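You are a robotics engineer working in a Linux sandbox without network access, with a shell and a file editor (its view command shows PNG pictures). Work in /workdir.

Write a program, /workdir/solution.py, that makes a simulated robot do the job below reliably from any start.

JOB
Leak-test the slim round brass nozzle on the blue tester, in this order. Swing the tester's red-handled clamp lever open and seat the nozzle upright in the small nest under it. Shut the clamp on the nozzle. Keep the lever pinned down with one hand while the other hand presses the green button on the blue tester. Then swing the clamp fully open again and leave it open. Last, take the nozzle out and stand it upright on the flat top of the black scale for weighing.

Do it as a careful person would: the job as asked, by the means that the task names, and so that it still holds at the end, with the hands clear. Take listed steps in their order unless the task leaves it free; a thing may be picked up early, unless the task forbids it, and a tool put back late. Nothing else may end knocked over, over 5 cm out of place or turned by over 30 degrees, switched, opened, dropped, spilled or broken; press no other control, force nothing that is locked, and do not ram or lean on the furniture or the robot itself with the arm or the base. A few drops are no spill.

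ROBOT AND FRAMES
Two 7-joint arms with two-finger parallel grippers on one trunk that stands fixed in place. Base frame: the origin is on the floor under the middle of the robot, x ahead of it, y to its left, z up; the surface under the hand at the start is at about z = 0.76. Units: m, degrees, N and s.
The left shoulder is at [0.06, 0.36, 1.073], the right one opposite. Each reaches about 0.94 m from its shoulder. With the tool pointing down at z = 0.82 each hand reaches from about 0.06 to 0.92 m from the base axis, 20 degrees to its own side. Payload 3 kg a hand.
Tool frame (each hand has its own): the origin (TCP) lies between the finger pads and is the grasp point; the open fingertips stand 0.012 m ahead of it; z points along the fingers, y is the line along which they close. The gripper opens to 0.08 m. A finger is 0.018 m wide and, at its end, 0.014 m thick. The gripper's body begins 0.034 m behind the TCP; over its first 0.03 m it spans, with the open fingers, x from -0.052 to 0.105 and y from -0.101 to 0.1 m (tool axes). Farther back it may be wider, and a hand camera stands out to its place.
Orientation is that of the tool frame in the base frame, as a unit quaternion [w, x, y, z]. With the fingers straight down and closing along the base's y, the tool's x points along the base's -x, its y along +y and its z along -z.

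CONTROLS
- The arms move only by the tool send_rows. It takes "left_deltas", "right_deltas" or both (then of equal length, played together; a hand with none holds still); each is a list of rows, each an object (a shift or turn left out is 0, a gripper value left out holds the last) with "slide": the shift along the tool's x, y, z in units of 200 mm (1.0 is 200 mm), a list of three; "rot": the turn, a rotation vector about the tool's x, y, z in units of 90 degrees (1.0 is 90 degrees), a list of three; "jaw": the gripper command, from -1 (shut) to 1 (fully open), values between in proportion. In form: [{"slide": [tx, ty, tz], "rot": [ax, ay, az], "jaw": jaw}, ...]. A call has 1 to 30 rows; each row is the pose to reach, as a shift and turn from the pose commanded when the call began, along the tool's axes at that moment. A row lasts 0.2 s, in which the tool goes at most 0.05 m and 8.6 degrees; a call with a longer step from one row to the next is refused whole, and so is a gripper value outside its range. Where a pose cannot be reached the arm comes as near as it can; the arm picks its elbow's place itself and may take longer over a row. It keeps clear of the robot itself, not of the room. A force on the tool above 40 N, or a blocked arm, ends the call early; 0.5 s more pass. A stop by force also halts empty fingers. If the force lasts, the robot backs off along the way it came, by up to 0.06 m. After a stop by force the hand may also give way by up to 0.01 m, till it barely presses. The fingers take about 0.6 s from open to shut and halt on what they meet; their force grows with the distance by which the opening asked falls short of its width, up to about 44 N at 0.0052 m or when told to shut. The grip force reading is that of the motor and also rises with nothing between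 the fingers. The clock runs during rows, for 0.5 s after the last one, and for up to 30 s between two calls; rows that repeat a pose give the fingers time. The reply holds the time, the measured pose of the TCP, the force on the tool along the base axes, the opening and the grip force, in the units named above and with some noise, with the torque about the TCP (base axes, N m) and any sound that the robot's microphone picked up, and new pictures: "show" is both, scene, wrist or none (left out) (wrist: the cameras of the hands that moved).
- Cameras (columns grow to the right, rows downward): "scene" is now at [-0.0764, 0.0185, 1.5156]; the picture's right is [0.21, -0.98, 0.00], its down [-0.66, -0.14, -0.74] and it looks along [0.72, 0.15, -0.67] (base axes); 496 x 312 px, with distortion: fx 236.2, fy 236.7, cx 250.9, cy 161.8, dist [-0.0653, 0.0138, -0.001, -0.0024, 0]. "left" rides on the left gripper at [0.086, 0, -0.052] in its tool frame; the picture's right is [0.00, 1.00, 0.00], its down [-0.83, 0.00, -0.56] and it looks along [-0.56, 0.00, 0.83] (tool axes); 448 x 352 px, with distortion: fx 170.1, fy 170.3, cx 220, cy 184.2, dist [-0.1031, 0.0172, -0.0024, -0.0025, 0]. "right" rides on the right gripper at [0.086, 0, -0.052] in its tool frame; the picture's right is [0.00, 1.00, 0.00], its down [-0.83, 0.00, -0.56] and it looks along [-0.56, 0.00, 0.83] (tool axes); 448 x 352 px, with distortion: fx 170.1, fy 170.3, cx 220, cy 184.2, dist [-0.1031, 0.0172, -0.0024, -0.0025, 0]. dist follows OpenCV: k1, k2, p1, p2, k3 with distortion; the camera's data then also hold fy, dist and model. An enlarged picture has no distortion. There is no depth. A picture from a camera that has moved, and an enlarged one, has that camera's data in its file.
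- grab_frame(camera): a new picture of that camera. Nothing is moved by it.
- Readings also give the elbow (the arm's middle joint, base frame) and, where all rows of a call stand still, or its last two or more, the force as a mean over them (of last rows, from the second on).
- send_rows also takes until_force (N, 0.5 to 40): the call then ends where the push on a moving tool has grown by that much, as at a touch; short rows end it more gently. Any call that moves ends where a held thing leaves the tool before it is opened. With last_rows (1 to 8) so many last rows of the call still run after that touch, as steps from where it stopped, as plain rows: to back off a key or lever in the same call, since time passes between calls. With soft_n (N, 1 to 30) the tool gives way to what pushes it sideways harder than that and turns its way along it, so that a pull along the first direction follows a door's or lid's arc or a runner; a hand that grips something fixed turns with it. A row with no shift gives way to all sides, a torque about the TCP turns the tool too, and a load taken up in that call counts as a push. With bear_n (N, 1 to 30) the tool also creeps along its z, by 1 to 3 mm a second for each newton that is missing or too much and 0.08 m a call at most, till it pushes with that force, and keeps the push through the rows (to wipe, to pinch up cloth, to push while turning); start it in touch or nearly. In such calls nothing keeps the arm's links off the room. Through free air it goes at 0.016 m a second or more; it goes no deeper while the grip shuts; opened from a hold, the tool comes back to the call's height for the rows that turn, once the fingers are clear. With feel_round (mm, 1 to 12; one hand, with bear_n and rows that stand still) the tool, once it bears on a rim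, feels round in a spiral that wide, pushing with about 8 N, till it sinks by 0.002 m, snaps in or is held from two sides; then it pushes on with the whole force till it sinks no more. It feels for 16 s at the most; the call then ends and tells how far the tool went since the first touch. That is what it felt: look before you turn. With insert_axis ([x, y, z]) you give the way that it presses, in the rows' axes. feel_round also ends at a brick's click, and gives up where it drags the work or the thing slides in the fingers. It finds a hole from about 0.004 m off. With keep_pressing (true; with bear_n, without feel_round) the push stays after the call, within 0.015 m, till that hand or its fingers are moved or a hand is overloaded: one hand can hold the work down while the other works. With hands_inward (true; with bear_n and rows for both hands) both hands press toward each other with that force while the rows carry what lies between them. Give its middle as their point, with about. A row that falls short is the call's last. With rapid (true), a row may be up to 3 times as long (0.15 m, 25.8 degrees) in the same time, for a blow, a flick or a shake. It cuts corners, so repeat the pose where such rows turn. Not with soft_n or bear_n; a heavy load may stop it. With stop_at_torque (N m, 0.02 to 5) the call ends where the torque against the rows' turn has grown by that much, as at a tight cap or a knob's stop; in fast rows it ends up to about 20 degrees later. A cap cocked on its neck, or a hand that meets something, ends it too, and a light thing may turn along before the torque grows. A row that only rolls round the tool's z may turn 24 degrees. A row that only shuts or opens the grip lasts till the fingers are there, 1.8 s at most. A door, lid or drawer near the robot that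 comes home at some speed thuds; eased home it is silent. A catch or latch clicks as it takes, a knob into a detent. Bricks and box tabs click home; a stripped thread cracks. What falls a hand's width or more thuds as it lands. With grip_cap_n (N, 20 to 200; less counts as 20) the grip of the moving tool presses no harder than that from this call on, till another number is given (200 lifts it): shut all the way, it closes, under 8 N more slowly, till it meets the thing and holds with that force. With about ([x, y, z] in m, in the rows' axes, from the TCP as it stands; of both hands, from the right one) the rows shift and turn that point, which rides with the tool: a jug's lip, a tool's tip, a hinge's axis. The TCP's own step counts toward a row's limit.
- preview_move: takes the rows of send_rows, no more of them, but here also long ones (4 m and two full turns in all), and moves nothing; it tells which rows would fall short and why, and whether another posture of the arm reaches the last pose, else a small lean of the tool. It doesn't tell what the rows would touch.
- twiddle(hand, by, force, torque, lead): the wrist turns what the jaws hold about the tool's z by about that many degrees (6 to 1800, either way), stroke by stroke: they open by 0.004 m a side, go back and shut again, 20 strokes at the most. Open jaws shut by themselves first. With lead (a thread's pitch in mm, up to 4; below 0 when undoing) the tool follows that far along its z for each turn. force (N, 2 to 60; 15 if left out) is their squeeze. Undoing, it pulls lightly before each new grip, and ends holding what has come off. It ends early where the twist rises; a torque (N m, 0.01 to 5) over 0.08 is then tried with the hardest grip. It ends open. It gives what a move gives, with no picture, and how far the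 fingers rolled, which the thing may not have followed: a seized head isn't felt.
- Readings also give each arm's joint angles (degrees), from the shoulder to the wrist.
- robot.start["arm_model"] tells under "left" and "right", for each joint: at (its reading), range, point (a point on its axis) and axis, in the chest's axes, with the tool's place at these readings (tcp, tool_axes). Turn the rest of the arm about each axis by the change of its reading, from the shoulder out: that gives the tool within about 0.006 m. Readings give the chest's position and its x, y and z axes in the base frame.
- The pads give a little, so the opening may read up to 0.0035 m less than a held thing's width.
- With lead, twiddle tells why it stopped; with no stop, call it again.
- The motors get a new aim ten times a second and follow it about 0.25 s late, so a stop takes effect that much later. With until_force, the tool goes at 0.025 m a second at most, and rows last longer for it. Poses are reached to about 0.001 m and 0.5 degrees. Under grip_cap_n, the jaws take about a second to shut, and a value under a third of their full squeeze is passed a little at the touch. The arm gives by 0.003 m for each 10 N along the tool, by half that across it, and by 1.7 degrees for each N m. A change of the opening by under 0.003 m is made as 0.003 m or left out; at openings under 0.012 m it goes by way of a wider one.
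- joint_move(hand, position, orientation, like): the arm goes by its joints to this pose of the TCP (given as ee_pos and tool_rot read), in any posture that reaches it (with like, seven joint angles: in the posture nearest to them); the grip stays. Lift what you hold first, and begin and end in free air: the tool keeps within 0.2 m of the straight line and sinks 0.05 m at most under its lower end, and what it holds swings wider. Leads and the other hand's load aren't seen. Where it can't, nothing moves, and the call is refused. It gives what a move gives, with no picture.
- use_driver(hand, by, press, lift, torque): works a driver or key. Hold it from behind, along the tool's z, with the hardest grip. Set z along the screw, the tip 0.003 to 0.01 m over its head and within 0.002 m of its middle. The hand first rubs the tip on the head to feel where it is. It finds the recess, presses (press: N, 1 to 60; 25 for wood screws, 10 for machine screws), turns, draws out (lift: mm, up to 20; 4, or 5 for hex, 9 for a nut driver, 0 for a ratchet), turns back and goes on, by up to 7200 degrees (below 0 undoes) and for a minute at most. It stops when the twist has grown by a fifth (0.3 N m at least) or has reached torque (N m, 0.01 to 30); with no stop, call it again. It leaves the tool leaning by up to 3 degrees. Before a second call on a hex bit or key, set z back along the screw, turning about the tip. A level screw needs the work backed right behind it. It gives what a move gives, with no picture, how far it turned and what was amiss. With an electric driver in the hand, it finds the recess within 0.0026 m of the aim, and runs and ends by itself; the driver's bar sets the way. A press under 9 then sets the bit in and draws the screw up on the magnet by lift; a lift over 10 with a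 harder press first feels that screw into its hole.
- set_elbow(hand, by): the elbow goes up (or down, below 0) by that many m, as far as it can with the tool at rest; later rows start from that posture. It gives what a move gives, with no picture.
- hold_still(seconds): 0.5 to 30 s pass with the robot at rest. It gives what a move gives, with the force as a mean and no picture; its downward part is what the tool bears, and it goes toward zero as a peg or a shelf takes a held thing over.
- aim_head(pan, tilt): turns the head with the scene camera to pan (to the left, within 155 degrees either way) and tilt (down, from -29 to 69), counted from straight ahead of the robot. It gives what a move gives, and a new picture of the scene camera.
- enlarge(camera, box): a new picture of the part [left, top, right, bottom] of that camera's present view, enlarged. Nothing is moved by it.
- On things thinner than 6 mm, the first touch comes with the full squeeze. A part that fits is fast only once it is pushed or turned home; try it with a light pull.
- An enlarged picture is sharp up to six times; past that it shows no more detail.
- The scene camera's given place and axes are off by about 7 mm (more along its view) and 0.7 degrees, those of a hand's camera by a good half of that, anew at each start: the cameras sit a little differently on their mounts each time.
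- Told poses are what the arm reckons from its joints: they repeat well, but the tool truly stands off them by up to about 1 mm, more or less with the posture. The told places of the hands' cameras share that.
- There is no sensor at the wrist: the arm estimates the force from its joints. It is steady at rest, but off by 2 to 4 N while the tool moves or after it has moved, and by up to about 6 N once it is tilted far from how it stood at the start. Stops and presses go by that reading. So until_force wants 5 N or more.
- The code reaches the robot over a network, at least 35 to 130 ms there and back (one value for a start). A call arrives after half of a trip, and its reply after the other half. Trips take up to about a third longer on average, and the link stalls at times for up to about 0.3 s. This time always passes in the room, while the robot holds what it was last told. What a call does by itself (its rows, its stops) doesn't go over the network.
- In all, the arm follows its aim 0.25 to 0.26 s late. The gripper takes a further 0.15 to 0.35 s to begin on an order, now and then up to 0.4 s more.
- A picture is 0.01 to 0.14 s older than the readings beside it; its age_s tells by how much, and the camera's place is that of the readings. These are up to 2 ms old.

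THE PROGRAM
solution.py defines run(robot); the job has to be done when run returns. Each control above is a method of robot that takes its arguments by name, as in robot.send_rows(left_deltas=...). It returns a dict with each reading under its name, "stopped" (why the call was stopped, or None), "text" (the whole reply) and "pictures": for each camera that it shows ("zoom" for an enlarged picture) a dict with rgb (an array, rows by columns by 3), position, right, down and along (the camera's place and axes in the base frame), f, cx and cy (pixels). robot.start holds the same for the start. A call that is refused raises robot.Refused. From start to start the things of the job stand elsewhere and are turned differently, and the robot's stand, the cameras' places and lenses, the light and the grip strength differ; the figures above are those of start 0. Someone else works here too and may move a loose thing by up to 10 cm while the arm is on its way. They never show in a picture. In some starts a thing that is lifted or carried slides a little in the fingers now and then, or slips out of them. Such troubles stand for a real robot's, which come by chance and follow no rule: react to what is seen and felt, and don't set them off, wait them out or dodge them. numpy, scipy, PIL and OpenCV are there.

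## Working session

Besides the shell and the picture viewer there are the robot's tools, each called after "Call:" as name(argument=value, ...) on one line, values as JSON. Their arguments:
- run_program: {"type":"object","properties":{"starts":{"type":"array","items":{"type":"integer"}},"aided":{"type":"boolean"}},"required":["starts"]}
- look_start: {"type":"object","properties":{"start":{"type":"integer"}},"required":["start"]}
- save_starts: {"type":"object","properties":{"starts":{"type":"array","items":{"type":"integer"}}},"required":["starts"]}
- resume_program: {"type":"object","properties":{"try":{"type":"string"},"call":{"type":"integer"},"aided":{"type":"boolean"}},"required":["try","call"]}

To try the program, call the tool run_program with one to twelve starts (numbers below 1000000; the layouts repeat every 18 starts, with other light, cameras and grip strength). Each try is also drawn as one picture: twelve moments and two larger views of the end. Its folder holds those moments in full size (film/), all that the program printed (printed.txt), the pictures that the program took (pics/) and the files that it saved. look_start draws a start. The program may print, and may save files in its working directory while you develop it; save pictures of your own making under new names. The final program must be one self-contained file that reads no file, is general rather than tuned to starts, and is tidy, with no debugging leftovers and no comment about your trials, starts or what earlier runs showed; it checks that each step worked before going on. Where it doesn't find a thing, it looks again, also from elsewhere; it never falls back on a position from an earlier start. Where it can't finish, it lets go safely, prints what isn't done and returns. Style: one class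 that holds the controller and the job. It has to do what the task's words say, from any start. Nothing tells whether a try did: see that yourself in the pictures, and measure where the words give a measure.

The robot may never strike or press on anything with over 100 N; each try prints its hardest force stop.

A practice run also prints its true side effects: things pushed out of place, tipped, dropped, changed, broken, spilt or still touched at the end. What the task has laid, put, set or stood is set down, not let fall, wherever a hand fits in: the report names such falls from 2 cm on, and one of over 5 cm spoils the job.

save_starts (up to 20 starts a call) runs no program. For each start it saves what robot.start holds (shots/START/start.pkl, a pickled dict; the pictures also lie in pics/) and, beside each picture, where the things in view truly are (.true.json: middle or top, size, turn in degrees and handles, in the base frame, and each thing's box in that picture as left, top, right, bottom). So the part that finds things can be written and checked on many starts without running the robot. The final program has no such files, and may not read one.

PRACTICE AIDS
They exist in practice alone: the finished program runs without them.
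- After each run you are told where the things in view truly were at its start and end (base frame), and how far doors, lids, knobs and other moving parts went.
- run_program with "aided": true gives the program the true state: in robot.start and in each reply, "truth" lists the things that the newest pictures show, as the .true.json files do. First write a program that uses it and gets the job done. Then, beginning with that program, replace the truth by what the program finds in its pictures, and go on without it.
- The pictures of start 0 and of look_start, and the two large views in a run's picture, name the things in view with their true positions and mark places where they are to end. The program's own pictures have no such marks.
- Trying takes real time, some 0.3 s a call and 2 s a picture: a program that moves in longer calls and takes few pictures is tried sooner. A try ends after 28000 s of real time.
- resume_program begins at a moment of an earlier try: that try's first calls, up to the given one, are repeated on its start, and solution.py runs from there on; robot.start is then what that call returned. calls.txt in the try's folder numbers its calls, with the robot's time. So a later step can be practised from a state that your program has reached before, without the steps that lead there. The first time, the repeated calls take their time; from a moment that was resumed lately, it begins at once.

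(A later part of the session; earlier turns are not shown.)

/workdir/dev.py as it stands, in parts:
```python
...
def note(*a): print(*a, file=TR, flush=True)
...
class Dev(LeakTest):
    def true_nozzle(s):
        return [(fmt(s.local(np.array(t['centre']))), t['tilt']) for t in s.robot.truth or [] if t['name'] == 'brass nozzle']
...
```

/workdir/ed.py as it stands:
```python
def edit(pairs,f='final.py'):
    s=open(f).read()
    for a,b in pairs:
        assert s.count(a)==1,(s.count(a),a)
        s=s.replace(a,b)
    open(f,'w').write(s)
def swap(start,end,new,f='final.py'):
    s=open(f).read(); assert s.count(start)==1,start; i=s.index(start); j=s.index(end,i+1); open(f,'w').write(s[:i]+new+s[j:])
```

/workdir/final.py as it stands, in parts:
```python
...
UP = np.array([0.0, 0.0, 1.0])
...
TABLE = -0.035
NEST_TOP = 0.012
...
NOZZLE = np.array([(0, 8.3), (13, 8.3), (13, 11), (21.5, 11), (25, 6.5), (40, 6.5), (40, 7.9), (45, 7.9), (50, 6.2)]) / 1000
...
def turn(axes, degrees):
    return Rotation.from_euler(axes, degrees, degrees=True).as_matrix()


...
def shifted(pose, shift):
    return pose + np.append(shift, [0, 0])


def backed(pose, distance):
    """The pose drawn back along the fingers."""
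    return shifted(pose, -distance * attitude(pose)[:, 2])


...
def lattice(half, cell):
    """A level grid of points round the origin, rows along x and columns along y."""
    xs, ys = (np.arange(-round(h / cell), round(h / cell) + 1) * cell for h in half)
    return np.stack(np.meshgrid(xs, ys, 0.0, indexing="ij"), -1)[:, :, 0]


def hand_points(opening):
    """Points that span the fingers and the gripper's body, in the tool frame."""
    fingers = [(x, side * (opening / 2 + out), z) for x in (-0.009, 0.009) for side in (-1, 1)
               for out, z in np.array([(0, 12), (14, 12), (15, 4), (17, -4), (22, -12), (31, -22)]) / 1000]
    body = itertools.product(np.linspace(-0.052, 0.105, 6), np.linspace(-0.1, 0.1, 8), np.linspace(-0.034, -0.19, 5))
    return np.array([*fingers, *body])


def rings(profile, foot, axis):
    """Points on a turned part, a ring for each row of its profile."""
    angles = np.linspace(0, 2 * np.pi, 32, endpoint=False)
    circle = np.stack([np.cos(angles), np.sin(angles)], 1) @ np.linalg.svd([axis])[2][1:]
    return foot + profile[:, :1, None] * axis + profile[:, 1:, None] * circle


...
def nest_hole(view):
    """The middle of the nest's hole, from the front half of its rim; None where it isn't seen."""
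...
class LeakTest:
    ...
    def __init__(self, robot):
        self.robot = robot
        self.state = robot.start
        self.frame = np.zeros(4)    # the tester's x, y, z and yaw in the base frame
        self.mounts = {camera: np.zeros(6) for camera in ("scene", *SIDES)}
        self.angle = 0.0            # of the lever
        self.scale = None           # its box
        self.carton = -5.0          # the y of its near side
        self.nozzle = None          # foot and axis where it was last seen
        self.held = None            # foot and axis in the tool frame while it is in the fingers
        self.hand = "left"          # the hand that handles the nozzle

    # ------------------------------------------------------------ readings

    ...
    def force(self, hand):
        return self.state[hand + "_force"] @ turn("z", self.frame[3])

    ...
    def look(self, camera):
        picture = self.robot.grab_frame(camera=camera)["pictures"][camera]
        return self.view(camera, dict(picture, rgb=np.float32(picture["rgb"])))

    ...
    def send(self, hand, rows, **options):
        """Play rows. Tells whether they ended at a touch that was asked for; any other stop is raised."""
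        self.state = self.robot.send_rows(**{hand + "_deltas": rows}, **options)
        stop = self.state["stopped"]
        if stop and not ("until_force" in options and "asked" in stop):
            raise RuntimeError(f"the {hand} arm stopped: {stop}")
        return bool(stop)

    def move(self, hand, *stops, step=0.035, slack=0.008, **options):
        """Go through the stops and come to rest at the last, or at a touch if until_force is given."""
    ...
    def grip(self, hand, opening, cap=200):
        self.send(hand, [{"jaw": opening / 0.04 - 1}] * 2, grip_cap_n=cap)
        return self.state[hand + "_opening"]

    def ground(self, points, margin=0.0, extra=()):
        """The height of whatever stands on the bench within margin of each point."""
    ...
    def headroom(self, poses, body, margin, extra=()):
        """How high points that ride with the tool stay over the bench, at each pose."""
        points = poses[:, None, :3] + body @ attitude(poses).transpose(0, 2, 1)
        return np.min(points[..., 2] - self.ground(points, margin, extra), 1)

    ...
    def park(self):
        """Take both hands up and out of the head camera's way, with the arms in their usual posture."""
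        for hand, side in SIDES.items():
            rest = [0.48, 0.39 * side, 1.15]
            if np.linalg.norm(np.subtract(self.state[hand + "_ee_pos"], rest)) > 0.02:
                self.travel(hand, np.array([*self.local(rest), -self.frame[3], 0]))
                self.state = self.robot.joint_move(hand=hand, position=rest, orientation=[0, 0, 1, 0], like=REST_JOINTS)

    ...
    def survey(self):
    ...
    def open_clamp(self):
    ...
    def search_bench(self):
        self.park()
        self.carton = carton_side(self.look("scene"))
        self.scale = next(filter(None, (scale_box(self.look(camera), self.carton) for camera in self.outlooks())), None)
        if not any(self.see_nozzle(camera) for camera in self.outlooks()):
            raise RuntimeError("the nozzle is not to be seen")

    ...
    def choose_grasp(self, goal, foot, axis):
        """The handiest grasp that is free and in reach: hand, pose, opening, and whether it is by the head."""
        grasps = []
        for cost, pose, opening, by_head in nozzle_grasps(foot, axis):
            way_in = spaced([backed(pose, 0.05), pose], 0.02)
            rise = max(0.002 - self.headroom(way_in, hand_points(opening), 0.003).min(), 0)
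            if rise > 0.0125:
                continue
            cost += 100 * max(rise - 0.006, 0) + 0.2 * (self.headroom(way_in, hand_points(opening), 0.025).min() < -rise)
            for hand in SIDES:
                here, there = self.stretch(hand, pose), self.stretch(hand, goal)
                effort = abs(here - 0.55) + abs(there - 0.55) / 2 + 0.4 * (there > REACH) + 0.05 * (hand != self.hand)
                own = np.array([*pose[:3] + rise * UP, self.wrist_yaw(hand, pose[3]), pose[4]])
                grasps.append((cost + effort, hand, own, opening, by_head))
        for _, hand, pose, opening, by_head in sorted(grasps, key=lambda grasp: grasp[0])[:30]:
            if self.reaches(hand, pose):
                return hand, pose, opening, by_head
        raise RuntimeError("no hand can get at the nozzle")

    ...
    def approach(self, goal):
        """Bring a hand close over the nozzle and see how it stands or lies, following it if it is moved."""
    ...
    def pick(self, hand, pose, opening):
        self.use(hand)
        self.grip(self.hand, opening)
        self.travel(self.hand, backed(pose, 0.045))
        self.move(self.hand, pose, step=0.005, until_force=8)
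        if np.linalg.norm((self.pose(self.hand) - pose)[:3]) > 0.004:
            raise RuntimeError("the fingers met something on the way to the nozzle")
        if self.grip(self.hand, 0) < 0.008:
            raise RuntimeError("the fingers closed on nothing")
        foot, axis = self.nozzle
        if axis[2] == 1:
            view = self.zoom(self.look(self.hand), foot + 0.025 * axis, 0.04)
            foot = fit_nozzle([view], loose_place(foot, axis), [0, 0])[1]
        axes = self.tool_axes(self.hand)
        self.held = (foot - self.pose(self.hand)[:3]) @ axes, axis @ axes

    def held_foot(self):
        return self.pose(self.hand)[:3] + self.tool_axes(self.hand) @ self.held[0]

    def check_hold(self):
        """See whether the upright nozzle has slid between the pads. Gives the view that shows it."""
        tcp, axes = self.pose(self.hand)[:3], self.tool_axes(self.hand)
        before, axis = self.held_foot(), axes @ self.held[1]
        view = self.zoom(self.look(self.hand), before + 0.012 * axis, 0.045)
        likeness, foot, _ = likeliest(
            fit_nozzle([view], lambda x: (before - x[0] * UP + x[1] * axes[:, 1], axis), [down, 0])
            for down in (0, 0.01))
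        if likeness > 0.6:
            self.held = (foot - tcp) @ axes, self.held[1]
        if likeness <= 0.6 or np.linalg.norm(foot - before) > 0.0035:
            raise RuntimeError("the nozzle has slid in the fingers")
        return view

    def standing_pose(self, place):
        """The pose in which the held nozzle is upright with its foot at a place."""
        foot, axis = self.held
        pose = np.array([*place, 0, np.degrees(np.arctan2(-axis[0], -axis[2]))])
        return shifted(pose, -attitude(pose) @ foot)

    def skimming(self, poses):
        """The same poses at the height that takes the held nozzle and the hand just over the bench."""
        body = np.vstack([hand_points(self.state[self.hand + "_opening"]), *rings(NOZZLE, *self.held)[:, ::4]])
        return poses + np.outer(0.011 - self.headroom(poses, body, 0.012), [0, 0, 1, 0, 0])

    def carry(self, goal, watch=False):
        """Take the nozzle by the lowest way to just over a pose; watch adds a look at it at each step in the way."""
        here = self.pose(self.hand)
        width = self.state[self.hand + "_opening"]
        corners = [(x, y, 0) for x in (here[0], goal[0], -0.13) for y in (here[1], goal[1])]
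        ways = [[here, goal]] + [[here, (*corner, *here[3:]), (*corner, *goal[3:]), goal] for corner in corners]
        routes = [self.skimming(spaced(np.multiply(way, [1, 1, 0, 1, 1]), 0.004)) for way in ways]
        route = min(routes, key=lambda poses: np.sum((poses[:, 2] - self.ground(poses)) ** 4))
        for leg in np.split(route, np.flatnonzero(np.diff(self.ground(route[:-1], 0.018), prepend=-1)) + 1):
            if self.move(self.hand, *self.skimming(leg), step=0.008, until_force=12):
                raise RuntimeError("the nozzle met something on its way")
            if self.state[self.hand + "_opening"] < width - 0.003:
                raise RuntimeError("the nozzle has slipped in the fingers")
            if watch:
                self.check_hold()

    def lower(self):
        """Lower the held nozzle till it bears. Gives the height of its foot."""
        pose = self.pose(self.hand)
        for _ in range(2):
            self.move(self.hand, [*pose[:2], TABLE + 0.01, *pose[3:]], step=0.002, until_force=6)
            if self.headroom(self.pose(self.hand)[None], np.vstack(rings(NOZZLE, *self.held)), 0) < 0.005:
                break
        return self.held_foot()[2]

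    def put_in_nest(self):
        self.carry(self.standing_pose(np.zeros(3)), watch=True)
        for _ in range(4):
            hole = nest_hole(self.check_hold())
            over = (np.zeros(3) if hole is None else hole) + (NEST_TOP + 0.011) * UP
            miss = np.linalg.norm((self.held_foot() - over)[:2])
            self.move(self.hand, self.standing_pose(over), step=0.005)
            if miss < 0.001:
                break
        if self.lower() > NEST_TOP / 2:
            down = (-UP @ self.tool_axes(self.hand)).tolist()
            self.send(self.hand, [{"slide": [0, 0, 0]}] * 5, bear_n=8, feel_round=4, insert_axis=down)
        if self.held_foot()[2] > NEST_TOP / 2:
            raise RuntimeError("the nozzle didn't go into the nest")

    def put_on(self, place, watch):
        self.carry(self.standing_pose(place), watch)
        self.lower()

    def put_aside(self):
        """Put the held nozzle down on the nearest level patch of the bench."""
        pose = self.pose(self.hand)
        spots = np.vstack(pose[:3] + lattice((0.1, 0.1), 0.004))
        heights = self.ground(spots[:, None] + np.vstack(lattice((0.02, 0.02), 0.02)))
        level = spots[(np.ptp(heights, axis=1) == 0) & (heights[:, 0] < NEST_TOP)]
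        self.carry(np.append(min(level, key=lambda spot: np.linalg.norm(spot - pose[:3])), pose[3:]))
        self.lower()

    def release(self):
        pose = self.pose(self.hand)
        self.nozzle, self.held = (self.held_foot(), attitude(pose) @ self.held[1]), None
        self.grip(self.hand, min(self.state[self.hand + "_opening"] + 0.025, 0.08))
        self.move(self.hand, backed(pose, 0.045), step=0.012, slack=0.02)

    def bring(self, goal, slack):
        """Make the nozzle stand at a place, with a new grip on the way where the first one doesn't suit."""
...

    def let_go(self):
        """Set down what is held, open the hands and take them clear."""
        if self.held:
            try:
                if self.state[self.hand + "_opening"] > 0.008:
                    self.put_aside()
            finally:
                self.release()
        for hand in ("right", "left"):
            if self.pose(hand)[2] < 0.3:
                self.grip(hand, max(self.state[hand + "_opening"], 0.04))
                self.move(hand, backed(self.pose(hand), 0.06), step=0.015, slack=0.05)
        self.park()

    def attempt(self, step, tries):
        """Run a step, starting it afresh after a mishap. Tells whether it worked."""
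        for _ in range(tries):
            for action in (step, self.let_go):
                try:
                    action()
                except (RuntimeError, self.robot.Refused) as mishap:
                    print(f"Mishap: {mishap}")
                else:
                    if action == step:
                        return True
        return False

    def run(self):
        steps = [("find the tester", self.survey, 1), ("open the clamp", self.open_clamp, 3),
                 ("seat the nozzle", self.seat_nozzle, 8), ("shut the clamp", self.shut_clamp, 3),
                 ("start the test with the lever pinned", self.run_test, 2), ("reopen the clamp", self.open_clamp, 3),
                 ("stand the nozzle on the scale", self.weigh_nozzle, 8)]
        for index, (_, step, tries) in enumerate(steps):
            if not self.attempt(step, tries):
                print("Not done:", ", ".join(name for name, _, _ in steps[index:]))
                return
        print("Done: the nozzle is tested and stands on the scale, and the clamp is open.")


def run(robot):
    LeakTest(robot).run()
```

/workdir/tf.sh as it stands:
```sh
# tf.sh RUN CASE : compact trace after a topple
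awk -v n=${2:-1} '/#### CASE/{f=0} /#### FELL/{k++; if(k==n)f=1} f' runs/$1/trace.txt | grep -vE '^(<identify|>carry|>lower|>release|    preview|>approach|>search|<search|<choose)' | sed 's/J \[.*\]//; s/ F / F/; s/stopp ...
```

```bash
cd /workdir && cat > feel.py <<'E'

def main(j):
    rng = np.random.default_rng(int(abs(j.state['left_ee_pos'][0]) * 1e4))
    j.survey(); j.open_clamp(); j.search_bench(); j.bring(np.zeros(3), 0.004)
    for r in (2.5, 3, 3.5, 4, 4.5, 5, 3, 4):
        try:
            j.bring(np.zeros(3), 0.004)
            hand, pose, op, _ = j.choose_grasp(np.zeros(3), *j.nozzle); j.pick(hand, pose, op)
            h = rng.uniform(-180, 180); f0 = j.held_foot()
            j.move(hand, shifted(j.pose(hand), [0, 0, 0.023]), step=0.008)
            j.move(hand, j.standing_pose(turn('z', h)[:, 0] * r / 1000 + 0.023 * UP), step=0.005); j.check_hold()
            t = j.true_nozzle(); z = j.lower(); out = [r, round(h), t, round(z * 1000, 1)]
            if z > 0.006:
                t0 = j.state['t']
                j.send(hand, [{"slide": [0, 0, 0]}] * 5, bear_n=8, feel_round=5)
                txt = j.state['text']; note(txt)
                out += [round(j.state['t'] - t0, 1), [l for l in txt.split('\n') if 'first touch' in l][0][-28:], round(j.held_foot()[2] * 1000, 1), j.force(hand).round(0).tolist()]
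                if j.held_foot()[2] > 0.003: out += ['again', round(j.lower() * 1000, 1), j.force(hand).round(0).tolist()]
            j.look(hand); out += [j.true_nozzle()]
            print(*out)
            if j.held_foot()[2] > 0.006: raise RuntimeError('not in')
            j.release()
        except RuntimeError as e:
            print('ERR', e); j.let_go(); j.search_bench()
E
cat final.py dev.py feel.py > solution.py
```

```text
(no output)
```

Call:
run_program(starts=[41,37], aided=true)

```text
start 41: the program ran to its end; ended at 676 s after 399 calls; force stops 0; side effects: none; picture: runs/017_start41/film.png
truly, at the start (base frame, m): leak tester clamp middle [0.532, -0.05, 0.868], turned to -0.0 degrees (shut 0.0, open 100.0); brass nozzle middle [0.296, -0.201, 0.785], turned -112.0 degrees; leak tester nest top [0.535, -0.05, 0.795], turned -90.0 degrees; leak test start button middle [0.515, -0.185, 0.808], slid to -0.0 (shut 0.0, open 0.005); parts scale pan top [0.497, 0.18, 0.778], turned -90.0 degrees; parts scale middle [0.479, 0.18, 0.769], turned -90.0 degrees; full carton left flap middle [0.372, -0.357, 0.844], turned to 258.0 degrees (shut 0.0, open 240.0); parts scale tare button middle [0.393, 0.125, 0.779], slid to -0.0 (shut 0.0, open 0.002); index table button middle [0.792, 0.01, 0.848], slid to -0.0 (shut 0.0, open 0.005)
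truly, at the end (base frame, m): leak tester clamp middle [0.654, -0.05, 0.968], turned to 100.0 degrees (shut 0.0, open 100.0); brass nozzle middle [0.44, -0.007, 0.771], turned -40.0 degrees; leak tester nest top [0.535, -0.05, 0.795], turned -90.0 degrees; leak test start button middle [0.515, -0.185, 0.808], slid to -0.0 (shut 0.0, open 0.005); parts scale pan top [0.497, 0.18, 0.778], turned -90.0 degrees; parts scale tare button middle [0.393, 0.125, 0.779], slid to -0.0 (shut 0.0, open 0.002); parts scale middle [0.479, 0.18, 0.769], turned -90.0 degrees; full carton left flap middle [0.372, -0.357, 0.844], turned to 258.0 degrees (shut 0.0, open 240.0); upper bench drawer middle [0.377, -0.245, 0.594], slid to 0.0 (shut 0.0, open 0.39); index table button middle [0.792, 0.01, 0.848], slid to -0.0 (shut 0.0, open 0.005); full carton middle [0.372, -0.458, 0.822], turned -90.0 degrees; full carton back flap middle [0.546, -0.458, 0.84], turned to 260.0 degrees (shut 0.0, open 240.0); cardboard divider middle [0.372, -0.458, 0.792], turned -90.0 degrees; brass fitting middle [0.265, -0.424, 0.788], turned -80.0 degrees; main switch middle [0.885, 0.0, 0.852], turned to -90.0 degrees (shut -90.0, open 0.0)
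truly, parts that move: leak tester clamp turns from 0 (shut) to 100 (open) degrees: -0 at the start, -0 to 100 on the way, 100 at the end; leak test start button slides from 0 (shut) to 5 (open) mm: -0 at the start, -0 to -0 on the way, -0 at the end; full carton left flap turns from 0 (shut) to 240 (open) degrees: 258 at the start, 258 to 258 on the way, 258 at the end; parts scale tare button slides from 0 (shut) to 2 (open) mm: -0 at the start, -0 to -0 on the way, -0 at the end; index table button slides from 0 (shut) to 5 (open) mm: -0 at the start, -0 to -0 on the way, -0 at the end; full carton back flap turns from 0 (shut) to 240 (open) degrees: 260 at the start, 260 to 260 on the way, 260 at the end; full carton right flap turns from 0 (shut) to 240 (open) degrees: 258 at the start, 258 to 258 on the way, 258 at the end; left drawer selector turns from -50 (shut) to 50 (open) degrees: 0 at the start, 0 to 0 on the way, 0 at the end
ERR the right arm stopped: stopped in row 5 (right hand): it sank and bears again, or is held from two sides; the commanded pose is now the measured one
3 -134 [('[-0.0028, -0.0032, 0.0495]', 0)] 11.7 17.2 ch: [0.001, 0.0008, -0.0028] 9.0 [5.0, -0.0, 10.0] again 9.0 [1.0, 1.0, 2.0] [('[-0.0048, -0.0022, 0.0375]', 12)]
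ERR not in
ERR the right arm stopped: stopped in row 5 (right hand): it sank and bears again, or is held from two sides; the commanded pose is now the measured one
ERR the right arm stopped: stopped in row 5 (right hand): it sank and bears again, or is held from two sides; the commanded pose is now the measured one
^^^^^^^^^^^^^^^^^^^^^^^^^^^^^^^^^^^^^^^^^^
  File "solution.py", line 950, in g
    try: out = f(s, *a, **k)
               ~^^^^^^^^^^^^
  File "solution.py", line 796, in carry
    if self.move(self.hand, *self.skimming(leg), step=0.008, until_force=12):
       ~~~~~~~~~^^^^^^^^^^^^^^^^^^^^^^^^^^^^^^^^^^^^^^^^^^^^^^^^^^^^^^^^^^^^
  File "solution.py", line 415, in move
    if self.send(hand, self.rows(hand, poses[first:first + 30]), **options):
       ~~~~~~~~~^^^^^^^^^^^^^^^^^^^^^^^^^^^^^^^^^^^^^^^^^^^^^^^^^^^^^^^^^^^
  File "solution.py", line 972, in send
    try: return LeakTest.send(s, h, rows, **k)
                ~~~~~~~~~~~~~^^^^^^^^^^^^^^^^^
  File "solution.py", line 407, in send
    raise RuntimeError(f"the {hand} arm stopped: {stop}")
RuntimeError: the right arm stopped: stopped in row 8 (right hand): the held thing left the tool; the commanded pose is now the measured one

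t 675.5 calls 399

start 37: the program ran to its end; ended at 684 s after 446 calls; force stops 0; side effects: sample nozzle was dropped, not set down; brass nozzle was let fall 10 cm into its place; picture: runs/017_start37/film.png
truly, at the start (base frame, m): leak tester clamp middle [0.532, 0.0, 0.868], turned to -0.0 degrees (shut 0.0, open 100.0); brass nozzle middle [0.353, -0.222, 0.785], turned -124.0 degrees; leak tester nest top [0.535, 0.0, 0.795], turned -90.0 degrees; leak test start button middle [0.515, -0.135, 0.808], slid to -0.0 (shut 0.0, open 0.005); parts scale pan top [0.471, 0.23, 0.778], turned -90.0 degrees; full carton left flap middle [0.372, -0.307, 0.844], turned to 258.0 degrees (shut 0.0, open 240.0); full carton back flap middle [0.546, -0.408, 0.84], turned to 260.0 degrees (shut 0.0, open 240.0); index table button middle [0.792, 0.06, 0.848], slid to -0.0 (shut 0.0, open 0.005); brass fitting middle [0.479, -0.34, 0.788], turned -71.0 degrees; brass fitting middle [0.443, -0.34, 0.788], turned -48.0 degrees; brass fitting middle [0.514, -0.34, 0.788], turned -34.0 degrees; brass fitting middle [0.407, -0.34, 0.788], turned -85.0 degrees; brass fitting middle [0.479, -0.374, 0.788], turned -38.0 degrees; brass fitting middle [0.443, -0.374, 0.788], turned -75.0 degrees; brass fitting middle [0.372, -0.34, 0.788], turned -62.0 degrees; brass fitting middle [0.514, -0.374, 0.788], turned -61.0 degrees
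truly, at the end (base frame, m): leak tester clamp middle [0.654, 0.0, 0.968], turned to 100.0 degrees (shut 0.0, open 100.0); brass nozzle middle [0.566, 0.042, 0.806], turned 154.0 degrees; leak tester nest top [0.535, 0.0, 0.795], turned -90.0 degrees; leak test start button middle [0.515, -0.135, 0.808], slid to -0.0 (shut 0.0, open 0.005); parts scale pan top [0.471, 0.23, 0.778], turned -90.0 degrees; full carton back flap middle [0.546, -0.408, 0.84], turned to 260.0 degrees (shut 0.0, open 240.0); full carton left flap middle [0.372, -0.307, 0.844], turned to 258.0 degrees (shut 0.0, open 240.0); full carton right flap middle [0.372, -0.509, 0.844], turned to 258.0 degrees (shut 0.0, open 240.0); full carton middle [0.372, -0.408, 0.822], turned -90.0 degrees; brass fitting middle [0.479, -0.374, 0.788], turned -38.0 degrees; brass fitting middle [0.479, -0.408, 0.788], turned -65.0 degrees; brass fitting middle [0.514, -0.374, 0.788], turned -61.0 degrees; brass fitting middle [0.514, -0.408, 0.788], turned -88.0 degrees; brass fitting middle [0.443, -0.374, 0.788], turned -75.0 degrees; brass fitting middle [0.443, -0.408, 0.788], turned -42.0 degrees; brass fitting middle [0.479, -0.34, 0.788], turned -71.0 degrees
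truly, parts that move: leak tester clamp turns from 0 (shut) to 100 (open) degrees: -0 at the start, -0 to 100 on the way, 100 at the end; leak test start button slides from 0 (shut) to 5 (open) mm: -0 at the start, -0 to -0 on the way, -0 at the end; full carton left flap turns from 0 (shut) to 240 (open) degrees: 258 at the start, 258 to 258 on the way, 258 at the end; full carton back flap turns from 0 (shut) to 240 (open) degrees: 260 at the start, 260 to 260 on the way, 260 at the end; index table button slides from 0 (shut) to 5 (open) mm: -0 at the start, -0 to -0 on the way, -0 at the end; full carton right flap turns from 0 (shut) to 240 (open) degrees: 258 at the start, 258 to 258 on the way, 258 at the end; right drawer selector turns from -50 (shut) to 50 (open) degrees: 0 at the start, 0 to 0 on the way, 0 at the end; left drawer selector turns from -50 (shut) to 50 (open) degrees: 0 at the start, 0 to 0 on the way, 0 at the end
ERR the left arm stopped: stopped in row 5 (left hand): it sank and bears again, or is held from two sides; the commanded pose is now the measured one
3 40 [('[0.001, 0.0015, 0.0479]', 0)] 0.1 [('[0.001, 0.0015, 0.0249]', 0)]
ERR the left arm stopped: stopped in row 5 (left hand): it sank and bears again, or is held from two sides; the commanded pose is now the measured one
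ERR the left arm stopped: stopped in row 5 (left hand): it sank and bears again, or is held from two sides; the commanded pose is now the measured one
ERR the left arm stopped: stopped in row 5 (left hand): it sank and bears again, or is held from two sides; the commanded pose is now the measured one
ERR the fingers met something on the way to the nozzle
ERR the fingers met something on the way to the nozzle
ERR the fingers met something on the way to the nozzle
t 681.6 calls 446
```

```bash
cd /workdir && f(){ sed 's/J \[.*\]//; s/ F / F/; s/stopped in.*hand): the force on the tool/ST/; s/RuntimeError//; s/; the commanded.*//' | grep -E '^(    [0-9]+ [lr]|[<>!]|    pic|the (left|right) tool)' | grep -vE '^(<identify|>carry|>lower|    preview|<search|<choose)' | cut -c1-175; }; n=$(grep -n '^!pick' runs/017_start37/trace.txt | head -1 | cut -d: -f1); head -$n runs/017_start37/trace.txt | f | tail -75
```

```text
<check_hold ([0.0008, 0.0004, 0.0391] [-0.004, 0.0, -1.0]) foot [-0.0409, 0.0005, 0.0232] TRUE [('[-0.042, 0.0006, 0.0479]', 0)]
    316 l t 450.1 [0.5, 0.1, 61.5] [0.2, 0.1] F[-2.6, 1.9, -1.3] op 0.0152 34.9   
    pic 123 left
<check_hold ([0.0008, -0.0001, 0.0392] [-0.004, 0.0, -1.0]) foot [-0.0002, 0.0, 0.0222] TRUE [('[-0.001, -0.0005, 0.0469]', 0)]
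    pic 125 left
<check_hold ([0.0008, -0.0001, 0.0392] [-0.004, 0.0, -1.0]) foot [-0.0002, -0.0, 0.0223] TRUE [('[-0.001, -0.0005, 0.0469]', 0)]
<hole [0.0003, 0.0004, 0.0]
    321 l t 452.5 [0.6, 0.0, 62.2] [0.2, 0.1] F[-2.1, 1.9, -2.0] op 0.0152 34.6   
    322 l t 455.9 [1.1, 0.1, 39.6] [0.2, 0.1] F[-1.5, 2.0, 0.7] op 0.0152 34.8  ST changed by as much as was asked
<lower 0.0003545
>release () call322
    323 l t 457.3 [1.0, 0.1, 39.6] [0.2, 0.1] F[-1.5, 2.1, 1.2] op 0.04 0.1   
    324 l t 459.3 [0.8, 0.1, 84.7] [0.2, 0.1] F[-1.3, 1.9, -1.9] op 0.04 0.1   
>approach ([0.0, 0.0, 0.0]) call324
    326 l t 461.2 [0.5, 0.1, 130.4] [-0.3, 0.1] F[-0.6, 1.0, -0.6] op 0.04 0.0   
    pic 127 left
<see_nozzle view ([-0.0003, 0.0004, -0.0] [0.0, 0.0, 1.0]) TRUE [('[-0.0, 0.0005, 0.0249]', 0)]
    330 l t 464.6 [-0.1, 1.0, 85.3] [0.2, 0.0] F[0.0, 0.5, 0.6] op 0.04 0.1   
    pic 129 left
<see_nozzle view ([-0.0001, 0.0003, -0.0] [0.0, 0.0, 1.0]) TRUE [('[-0.0, 0.0005, 0.0249]', 0)]
<approach None ([-0.0001, 0.0003, -0.0] [0.0, 0.0, 1.0]) TRUE [('[-0.0, 0.0005, 0.0249]', 0)]
>pick (left [-0.0001, 0.0003, 0.04, 0.0, 0.0] 0.044) call333
    334 l t 468.6 [-0.2, 0.9, 85.3] [0.2, 0.0] F[0.0, 0.6, 0.6] op 0.044 0.1   
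    335 l t 470.1 [0.2, -0.2, 84.2] [-0.2, 0.0] F[-0.2, 0.8, 0.9] op 0.044 0.0   
    336 l t 473.1 [0.1, 0.5, 40.1] [0.3, 0.0] F[-1.6, 1.8, 1.4] op 0.044 0.0   
    337 l t 474.7 [0.1, 0.5, 40.2] [0.3, 0.0] F[-1.6, 1.7, 1.8] op 0.0152 35.1   
    pic 131 left
<pick ([-0.0004, 0.0003, 0.0402] [-0.0, 0.004, -1.0]) foot [0.0005, 0.001, 0.0] TRUE [('[-0.0, 0.0005, 0.0249]', 0)]
    340 l t 476.9 [-0.2, 0.6, 63.8] [0.2, -0.0] F[-1.1, 1.8, -1.1] op 0.0152 34.8   
    341 l t 478.4 [3.8, -0.4, 62.7] [-0.2, -0.0] F[-1.9, 1.7, -0.1] op 0.0152 34.6   
    pic 133 left
<check_hold ([-0.0004, 0.0002, 0.0402] [-0.0, 0.004, -1.0]) foot [0.0042, -0.0, 0.0225] TRUE [('[0.003, -0.0005, 0.0469]', 0)]
    344 l t 481.1 [4.1, -0.7, 52.4] [-0.3, -0.0] F[-0.2, 1.5, 2.0] op 0.0152 34.8  ST changed by as much as was asked
<lower 0.01217
the left tool went since the first touch: [-0.0032, 0.0015, -0.012]
    345 l t 487.0 [1.3, 0.8, 40.1] [-0.3, -0.0] F[-1.5, 0.9, -0.2] op 0.0152 35.2  stopped in row 5 (left hand): it sank and bears again, or is held from two sides
>let_go () call345
    346 l t 489.2 [0.9, 1.1, 63.2] [-0.3, 0.1] F[-1.9, 0.6, -2.7] op 0.0152 34.9   
    347 l t 492.7 [-46.4, 0.5, 51.8] [-0.3, 0.1] F[0.0, 2.4, 0.1] op 0.0152 34.9   
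    348 l t 495.7 [-90.3, 0.4, 50.7] [-0.3, 0.1] F[0.5, 2.1, -1.3] op 0.0152 35.0   
    349 l t 502.5 [-86.1, 1.2, 51.7] [-0.3, 0.1] F[-1.4, 0.3, -2.3] op 0.0152 35.4   
    350 l t 505.8 [-42.3, 0.9, 62.7] [-0.3, -0.5] F[-3.4, 0.7, -2.2] op 0.0152 35.1   
    351 l t 515.9 [12.4, 1.0, 249.4] [-0.3, 0.1] F[-0.4, 1.6, -2.6] op 0.0152 34.7   
    352 l t 518.7 [45.7, 1.0, 255.6] [-0.3, 0.1] F[-1.3, 2.3, -1.2] op 0.0152 35.2   
    353 l t 525.3 [45.8, 0.8, 195.6] [-0.3, 0.1] F[-1.5, 1.7, 0.5] op 0.0152 35.0   
    354 l t 532.0 [45.6, 0.9, 138.2] [-0.2, 0.7] F[-3.6, 3.0, 4.1] op 0.0152 35.4   
    355 l t 534.1 [43.5, -0.2, 127.4] [-0.3, 0.5] F[-4.0, 1.3, 0.9] op 0.0152 35.3  ST changed by as much as was asked
    356 l t 535.3 [43.3, 0.0, 127.3] [-0.7, 0.1] F[-4.9, 0.0, -0.2] op 0.0152 34.8  ST changed by as much as was asked
<lower 0.08707
>release () call356
    357 l t 537.6 [42.8, -0.2, 127.3] [-0.6, 0.5] F[-1.5, 1.2, 0.1] op 0.04 0.0   
    358 l t 539.7 [46.3, 2.2, 172.3] [-0.6, -0.6] F[-2.1, 0.7, -0.3] op 0.04 0.0   
    359 l t 540.7 [46.3, 2.2, 172.2] [-0.6, -0.6] F[-2.1, 0.7, -0.4] op 0.04 0.2   
    360 l t 542.9 [46.9, 2.4, 232.6] [-0.6, -0.6] F[-0.3, 1.8, -1.0] op 0.04 0.1   
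    361 l t 547.8 [-53.9, 390.0, 355.1] [-0.2, -0.5] F[-1.5, 1.4, 1.0] op 0.04 0.1   
>search_bench () call362
    pic 137 scene
    pic 138 scene
    pic 139 scene
<see_nozzle view ([0.0328, 0.018, 0.0133] [-0.1296, 0.9872, -0.0926]) TRUE [('[0.0311, 0.0425, 0.0109]', 97)]
>approach ([0.0, 0.0, 0.0]) call368
    370 l t 557.7 [29.9, 42.5, 131.5] [-29.7, -0.1] F[-1.6, 2.0, 0.8] op 0.04 0.1   
    pic 141 left
<see_nozzle view ([0.0371, 0.0177, 0.0079] [-0.215, 0.9687, 0.1238]) TRUE [('[0.0311, 0.0425, 0.0109]', 97)]
    374 l t 563.9 [31.7, 41.7, 83.0] [-30.2, 0.1] F[-0.9, 1.8, 0.8] op 0.04 0.1   
    pic 143 left
<see_nozzle view ([0.0365, 0.0178, 0.011] [-0.1884, 0.9821, -0.001]) TRUE [('[0.0311, 0.0425, 0.0109]', 97)]
    377 l t 570.6 [-3.3, -18.2, 98.8] [-30.1, 0.2] F[-0.8, 1.6, -0.6] op 0.04 0.1   
    pic 145 left
<approach None ([0.0351, 0.0182, 0.013] [-0.1189, 0.986, -0.1168]) TRUE [('[0.0311, 0.0425, 0.0109]', 97)]
>pick (left [0.0327, 0.0377, 0.0187, -75.0, 35.0] 0.0361) call380
    381 l t 573.7 [-3.3, -18.2, 98.9] [-30.1, 0.2] F[-0.8, 1.6, -0.6] op 0.036 0.1   
    382 l t 580.0 [25.1, 62.4, 55.5] [-75.0, 34.9] F[-2.2, 0.4, 0.6] op 0.036 0.1   
    383 l t 582.6 [33.2, 40.2, 22.0] [-75.1, 34.9] F[-2.1, 1.8, 2.9] op 0.036 0.1  ST changed by as much as was asked
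!pick ('the fingers met something on the way to the nozzle')
```

```bash
cd /workdir && python - <<'E'
from ed import *
swap('''        for leg in np.split(route''','''    def put_on(self''','''        for leg in np.split(route, np.flatnonzero(np.diff(self.ground(route[:-1], 0.018), prepend=-1)) + 1):
            touched = self.move(self.hand, *self.skimming(leg), step=0.008, until_force=12)
            if self.state[self.hand + "_opening"] < width - 0.003:
                raise RuntimeError("the nozzle has slipped in the fingers")
            if watch:
                self.check_hold()
            if touched:
                raise RuntimeError("the nozzle met something on its way")

    def lower(self):
        """Lower the held nozzle till it bears. Gives the height of its foot."""
        pose = self.pose(self.hand)
        for _ in range(2):
            self.move(self.hand, [*pose[:2], TABLE + 0.01, *pose[3:]], step=0.002, until_force=6)
            if self.headroom(self.pose(self.hand)[None], np.vstack(rings(NOZZLE, *self.held)), 0) < 0.008:
                return self.held_foot()[2]
        raise RuntimeError("the hand met something before the nozzle was down")

    def put_in_nest(self):
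        """Aim the nozzle at the hole and lower it; if it lands on the rim, try the places round that."""
        self.carry(self.standing_pose(np.zeros(3)), watch=True)
        hole = nest_hole(self.check_hold())
        over = (np.zeros(3) if hole is None else hole) + (NEST_TOP + 0.008) * UP
        around = turn("z", self.pose(self.hand)[3] + np.c_[[0, 180, 60, 240, 120, 300]]) @ [0.0028, 0, 0]
        for place in (over, *over + around):
            for _ in range(2):
                self.move(self.hand, self.standing_pose(np.append(self.held_foot()[:2], over[2])), self.standing_pose(place), step=0.004)
            self.check_hold()
            if self.lower() < NEST_TOP / 2:
                return
        raise RuntimeError("the nozzle didn't go into the nest")

''')
swap('''    def put_aside(self''','''    def release(self''','''    def put_aside(self):
        """Put the nozzle, if it is held, on the nearest level patch of the bench that has room for the hand."""
        if not self.held or self.state[self.hand + "_opening"] < 0.008:
            return
        pose = self.pose(self.hand)
        poses = np.array([shifted(pose, shift) for shift in np.vstack(lattice((0.14, 0.14), 0.005))])
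        heights = self.ground(poses[:, None, :3] + np.vstack(lattice((0.02, 0.02), 0.02)))
        level = (np.ptp(heights, axis=1) == 0) & (heights[:, 0] < NEST_TOP)
        room = self.headroom(poses, hand_points(0.045), 0.012) - self.headroom(poses, self.held_points(), 0)
        self.carry(poses[np.argmin(np.linalg.norm(poses - pose, axis=1) + ~level + (room < -0.004))])
        self.lower()
        self.release()

''')
edit([('''    def check_hold(self):''','''    def held_points(self):
        return np.vstack(rings(NOZZLE, *self.held)[:, ::4])

    def check_hold(self):'''),
('''np.vstack(rings(NOZZLE, *self.held)), 0) < 0.008''','''self.held_points(), 0) < 0.008'''),
('''*rings(NOZZLE, *self.held)[:, ::4]])''','''self.held_points()])'''),
])
swap('''    def let_go(self''','''    def run(self)''','''    def let_go(self):
        """Open the hands and take them clear."""
        if self.held:
            self.release()
        for hand in ("right", "left"):
            if self.pose(hand)[2] < 0.3:
                self.grip(hand, max(self.state[hand + "_opening"], 0.04))
                self.move(hand, backed(self.pose(hand), 0.06), step=0.015, slack=0.05)
        self.park()

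    def works(self, action):
        try:
            action()
        except (RuntimeError, self.robot.Refused) as mishap:
            print(f"Mishap: {mishap}")
            return False
        return True

    def attempt(self, step, tries):
        """Run a step, starting it afresh with empty hands after a mishap. Tells whether it worked."""
        for _ in range(tries):
            if self.works(step):
                return True
            for recovery in (self.put_aside, self.let_go):
                any(self.works(recovery) for _ in range(3))
        return False

''')
E
grep -n "def put_in_nest" -A 16 final.py
```

```text
816:    def put_in_nest(self):
817-        """Aim the nozzle at the hole and lower it; if it lands on the rim, try the places round that."""
818-        self.carry(self.standing_pose(np.zeros(3)), watch=True)
819-        hole = nest_hole(self.check_hold())
820-        over = (np.zeros(3) if hole is None else hole) + (NEST_TOP + 0.008) * UP
821-        around = turn("z", self.pose(self.hand)[3] + np.c_[[0, 180, 60, 240, 120, 300]]) @ [0.0028, 0, 0]
822-        for place in (over, *over + around):
823-            for _ in range(2):
824-                self.move(self.hand, self.standing_pose(np.append(self.held_foot()[:2], over[2])), self.standing_pose(place), step=0.004)
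825-            self.check_hold()
826-            if self.lower() < NEST_TOP / 2:
827-                return
828-        raise RuntimeError("the nozzle didn't go into the nest")
829-
830-    def put_on(self, place, watch):
831-        self.carry(self.standing_pose(place), watch)
832-        self.lower()
```

```bash
cd /workdir && python - <<'E'
from ed import *
edit([('''            for _ in range(2):
                self.move(self.hand, self.standing_pose(np.append(self.held_foot()[:2], over[2])), self.standing_pose(place), step=0.004)
            self.check_hold()
            if self.lower() < NEST_TOP / 2:
                return
''','''            for _ in range(3):
                self.move(self.hand, self.standing_pose(place), step=0.004)
                if np.linalg.norm((self.held_foot() - place)[:2]) < 0.0008:
                    break
            self.check_hold()
            if self.lower() < NEST_TOP / 2:
                return
            self.move(self.hand, self.standing_pose(place), step=0.004)
'''),
('''        self.carry(poses[np.argmin(np.linalg.norm(poses - pose, axis=1) + ~level + (room < -0.004))])
''','''        self.carry(poses[np.argmin(np.linalg.norm(poses - pose, axis=1) + ~level - 20 * np.minimum(room, 0.004))])
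'''),
('''        self.hand = "left"          # the hand that handles the nozzle
''','''        self.hand = "left"          # the hand that handles the nozzle
        self.bad_grasps = []        # poses in which the fingers didn't get hold of it
'''),
('''                grasps.append((cost + effort, hand, own, opening, by_head))
''','''                failures = sum(np.all(np.abs(own - bad) < [0.012, 0.012, 0.012, 20, 12]) for bad in self.bad_grasps)
                grasps.append((cost + effort + failures, hand, own, opening, by_head))
'''),
('''        if np.linalg.norm((self.pose(self.hand) - pose)[:3]) > 0.004:
            raise RuntimeError("the fingers met something on the way to the nozzle")
        if self.grip(self.hand, 0) < 0.008:
            raise RuntimeError("the fingers closed on nothing")
''','''        if np.linalg.norm((self.pose(self.hand) - pose)[:3]) > 0.0045 or self.grip(self.hand, 0) < 0.008:
            self.bad_grasps.append(pose)
            raise RuntimeError("the fingers didn't get hold of the nozzle")
'''),
])
E
cat > feel.py <<'E'

OFF = [np.zeros(3)]
_nh = nest_hole
def nest_hole(v):
    h = _nh(v); return (np.zeros(3) if h is None else h) + OFF[0]
def main(j):
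    rng = np.random.default_rng(int(abs(j.state['left_ee_pos'][0]) * 1e4))
    j.survey(); j.open_clamp()
    for r in (2.5, 3, 3.5, 4, 4.5, 7, 3):
        OFF[0] = np.zeros(3); j.attempt(j.seat_nozzle, 4); j.approach(np.zeros(3))
        hand, pose, op, _ = j.choose_grasp(np.zeros(3), *j.nozzle); j.pick(hand, pose, op)
        h = rng.uniform(-180, 180); OFF[0] = turn('z', h)[:, 0] * r / 1000; t0 = j.state['t']
        ok = j.attempt(j.put_in_nest, 1); j.look(hand if ok else 'scene'); print(r, round(h), ok, round(j.state['t'] - t0), j.true_nozzle())
        if ok: j.release()
E
cat final.py dev.py feel.py > solution.py; python -c "import solution"; f(){ sed 's/J \[.*\]//; s/ F / F/; s/stopped in.*hand): the force on the tool/ST/; s/RuntimeError//; s/; the commanded.*//' | grep -E '^(    [0-9]+ [lr]|[<>!]|    pic|the (left|right) tool)' | grep -vE '^(<identify|>carry|>lower|    preview|<search|<choose)' | cut -c1-175; }; cat runs/017_start41/trace.txt | f | tail -14
```

```text
<check_hold ([0.0005, 0.0015, 0.0391] [0.0, 0.0, -1.0]) foot [-0.0009, 0.0038, 0.0238] TRUE [('[-0.0009, 0.0018, 0.0485]', 0)]
    393 r t 658.2 [0.0, 2.5, 51.9] [0.1, -0.0] F[0.1, 0.5, 1.7] op 0.0148 24.1  ST changed by as much as was asked
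<lower 0.01274
the right tool went since the first touch: [0.0013, -0.0028, -0.0121]
    394 r t 663.8 [1.5, -0.2, 39.6] [-0.3, 0.2] F[-0.7, 1.9, 1.2] op 0.0148 23.7  stopped in row 5 (right hand): it sank and bears again, or is held from two sides
>let_go () call394
    395 r t 665.9 [1.9, -0.8, 61.7] [-0.3, 0.2] F[0.5, 1.0, -0.7] op 0.0148 24.2   
    396 r t 669.4 [-46.3, 0.8, 50.4] [-0.3, 0.2] F[0.0, 1.1, 0.9] op 0.0148 24.1   
    397 r t 672.1 [-90.5, 0.1, 36.9] [-0.5, 0.2] F[-0.8, 0.7, 0.6] op 0.0 18.5  stopped in row 8 (right hand): the held thing left the tool
!carry ('the right arm stopped: stopped in row 8 (right hand): the held thing left the tool
>release () call397
    398 r t 673.5 [-90.4, 0.1, 37.0] [-0.5, 0.2] F[-0.7, 0.7, 0.6] op 0.0249 0.1   
    399 r t 675.5 [-91.3, 0.2, 81.7] [-0.5, 0.2] F[-0.5, 0.8, 0.4] op 0.0249 0.1   
!let_go ('the right arm stopped: stopped in row 8 (right hand): the held thing left the tool
```

Call:
run_program(starts=[41,37], aided=true)

```text
start 41: the program ran to its end; ended at 819 s after 664 calls; force stops 0; side effects: none; picture: runs/018_start41/film.png
truly, at the start (base frame, m): leak tester clamp middle [0.532, -0.05, 0.868], turned to -0.0 degrees (shut 0.0, open 100.0); brass nozzle middle [0.296, -0.201, 0.785], turned -112.0 degrees; leak tester nest top [0.535, -0.05, 0.795], turned -90.0 degrees; leak test start button middle [0.515, -0.185, 0.808], slid to -0.0 (shut 0.0, open 0.005); parts scale pan top [0.497, 0.18, 0.778], turned -90.0 degrees; parts scale middle [0.479, 0.18, 0.769], turned -90.0 degrees; full carton left flap middle [0.372, -0.357, 0.844], turned to 258.0 degrees (shut 0.0, open 240.0); parts scale tare button middle [0.393, 0.125, 0.779], slid to -0.0 (shut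 0.0, open 0.002); index table button middle [0.792, 0.01, 0.848], slid to -0.0 (shut 0.0, open 0.005)
truly, at the end (base frame, m): leak tester clamp middle [0.654, -0.05, 0.968], turned to 100.0 degrees (shut 0.0, open 100.0); brass nozzle middle [0.534, -0.049, 0.82], turned -105.0 degrees; leak tester nest top [0.535, -0.05, 0.795], turned -90.0 degrees; leak test start button middle [0.515, -0.185, 0.808], slid to -0.0 (shut 0.0, open 0.005); parts scale pan top [0.497, 0.18, 0.778], turned -90.0 degrees; parts scale tare button middle [0.393, 0.125, 0.779], slid to -0.0 (shut 0.0, open 0.002); parts scale middle [0.479, 0.18, 0.769], turned -90.0 degrees; index table button middle [0.792, 0.01, 0.848], slid to -0.0 (shut 0.0, open 0.005); right drawer selector middle [0.79, -0.215, 0.853], turned to 0.0 degrees (shut -50.0, open 50.0); full carton left flap middle [0.372, -0.357, 0.844], turned to 258.0 degrees (shut 0.0, open 240.0); main switch middle [0.885, 0.0, 0.852], turned to -90.0 degrees (shut -90.0, open 0.0); upper bench drawer middle [0.377, -0.245, 0.594], slid to 0.0 (shut 0.0, open 0.39); left shuttle selector middle [0.79, -0.34, 0.853], turned to 50.0 degrees (shut -50.0, open 50.0); full carton back flap middle [0.546, -0.458, 0.84], turned to 260.0 degrees (shut 0.0, open 240.0); full carton middle [0.372, -0.458, 0.822], turned -90.0 degrees; cardboard divider middle [0.372, -0.458, 0.792], turned -90.0 degrees
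truly, parts that move: leak tester clamp turns from 0 (shut) to 100 (open) degrees: -0 at the start, -0 to 100 on the way, 100 at the end; leak test start button slides from 0 (shut) to 5 (open) mm: -0 at the start, -0 to -0 on the way, -0 at the end; full carton left flap turns from 0 (shut) to 240 (open) degrees: 258 at the start, 258 to 258 on the way, 258 at the end; parts scale tare button slides from 0 (shut) to 2 (open) mm: -0 at the start, -0 to -0 on the way, -0 at the end; index table button slides from 0 (shut) to 5 (open) mm: -0 at the start, -0 to -0 on the way, -0 at the end; full carton back flap turns from 0 (shut) to 240 (open) degrees: 260 at the start, 260 to 260 on the way, 260 at the end; full carton right flap turns from 0 (shut) to 240 (open) degrees: 258 at the start, 258 to 258 on the way, 258 at the end; left drawer selector turns from -50 (shut) to 50 (open) degrees: 0 at the start, 0 to 0 on the way, 0 at the end
2.5 -64 True 39 [('[0.0001, -0.0011, 0.0252]', 0)]
3 -134 True 27 [('[-0.0009, -0.0011, 0.0252]', 0)]
3.5 76 True 33 [('[-0.0009, -0.0001, 0.0252]', 0)]
4 99 True 46 [('[0.0001, -0.0001, 0.0252]', 1)]
Mishap: the nozzle didn't go into the nest
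4.5 -109 False 65 [('[0.0002, -0.0481, 0.0252]', 0)]
Mishap: the nozzle didn't go into the nest
7 65 False 68 [('[0.004, 0.0489, 0.0252]', 0)]
3 -148 True 33 [('[-0.0009, -0.0001, 0.0252]', 1)]
t 819.0 calls 664

start 37: the program ran to its end; ended at 824 s after 645 calls; force stops 0; side effects: none; picture: runs/018_start37/film.png
truly, at the start (base frame, m): leak tester clamp middle [0.532, 0.0, 0.868], turned to -0.0 degrees (shut 0.0, open 100.0); brass nozzle middle [0.353, -0.222, 0.785], turned -124.0 degrees; leak tester nest top [0.535, 0.0, 0.795], turned -90.0 degrees; leak test start button middle [0.515, -0.135, 0.808], slid to -0.0 (shut 0.0, open 0.005); parts scale pan top [0.471, 0.23, 0.778], turned -90.0 degrees; full carton left flap middle [0.372, -0.307, 0.844], turned to 258.0 degrees (shut 0.0, open 240.0); full carton back flap middle [0.546, -0.408, 0.84], turned to 260.0 degrees (shut 0.0, open 240.0); index table button middle [0.792, 0.06, 0.848], slid to -0.0 (shut 0.0, open 0.005); brass fitting middle [0.479, -0.34, 0.788], turned -71.0 degrees; brass fitting middle [0.443, -0.34, 0.788], turned -48.0 degrees; brass fitting middle [0.514, -0.34, 0.788], turned -34.0 degrees; brass fitting middle [0.407, -0.34, 0.788], turned -85.0 degrees; brass fitting middle [0.479, -0.374, 0.788], turned -38.0 degrees; brass fitting middle [0.443, -0.374, 0.788], turned -75.0 degrees; brass fitting middle [0.372, -0.34, 0.788], turned -62.0 degrees; brass fitting middle [0.514, -0.374, 0.788], turned -61.0 degrees
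truly, at the end (base frame, m): leak tester clamp middle [0.654, 0.0, 0.968], turned to 100.0 degrees (shut 0.0, open 100.0); brass nozzle middle [0.534, -0.002, 0.82], turned -40.0 degrees; leak tester nest top [0.535, 0.0, 0.795], turned -90.0 degrees; leak test start button middle [0.515, -0.135, 0.808], slid to -0.0 (shut 0.0, open 0.005); parts scale pan top [0.471, 0.23, 0.778], turned -90.0 degrees; left drawer selector middle [0.79, -0.04, 0.853], turned to 0.0 degrees (shut -50.0, open 50.0); index table button middle [0.792, 0.06, 0.848], slid to -0.0 (shut 0.0, open 0.005); parts scale middle [0.453, 0.23, 0.769], turned -90.0 degrees; right drawer selector middle [0.79, -0.165, 0.853], turned to 0.0 degrees (shut -50.0, open 50.0); full carton back flap middle [0.546, -0.408, 0.84], turned to 260.0 degrees (shut 0.0, open 240.0); full carton left flap middle [0.372, -0.307, 0.844], turned to 258.0 degrees (shut 0.0, open 240.0); full carton right flap middle [0.372, -0.509, 0.844], turned to 258.0 degrees (shut 0.0, open 240.0); brass fitting middle [0.514, -0.34, 0.788], turned -34.0 degrees; main switch middle [0.885, 0.05, 0.852], turned to -90.0 degrees (shut -90.0, open 0.0); brass fitting middle [0.479, -0.34, 0.788], turned -71.0 degrees; full carton middle [0.372, -0.408, 0.822], turned -90.0 degrees
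truly, parts that move: leak tester clamp turns from 0 (shut) to 100 (open) degrees: -0 at the start, -0 to 100 on the way, 100 at the end; leak test start button slides from 0 (shut) to 5 (open) mm: -0 at the start, -0 to -0 on the way, -0 at the end; full carton left flap turns from 0 (shut) to 240 (open) degrees: 258 at the start, 258 to 258 on the way, 258 at the end; full carton back flap turns from 0 (shut) to 240 (open) degrees: 260 at the start, 260 to 260 on the way, 260 at the end; index table button slides from 0 (shut) to 5 (open) mm: -0 at the start, -0 to -0 on the way, -0 at the end; full carton right flap turns from 0 (shut) to 240 (open) degrees: 258 at the start, 258 to 258 on the way, 258 at the end; right drawer selector turns from -50 (shut) to 50 (open) degrees: 0 at the start, 0 to 0 on the way, 0 at the end; left drawer selector turns from -50 (shut) to 50 (open) degrees: 0 at the start, 0 to 0 on the way, 0 at the end
2.5 -85 True 28 [('[0.0, 0.0006, 0.0249]', 0)]
3 40 True 32 [('[0.001, -0.0004, 0.0249]', 0)]
3.5 169 True 16 [('[-0.002, 0.0016, 0.0249]', 0)]
Mishap: the nozzle didn't go into the nest
4 157 False 70 [('[-0.049, -0.0003, 0.0249]', 0)]
4.5 0 True 22 [('[0.001, 0.0006, 0.0249]', 0)]
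Mishap: the nozzle didn't go into the nest
7 142 False 67 [('[-0.051, 0.0027, 0.0249]', 0)]
3 -144 True 16 [('[-0.001, -0.0014, 0.0249]', 0)]
t 823.5 calls 645
```

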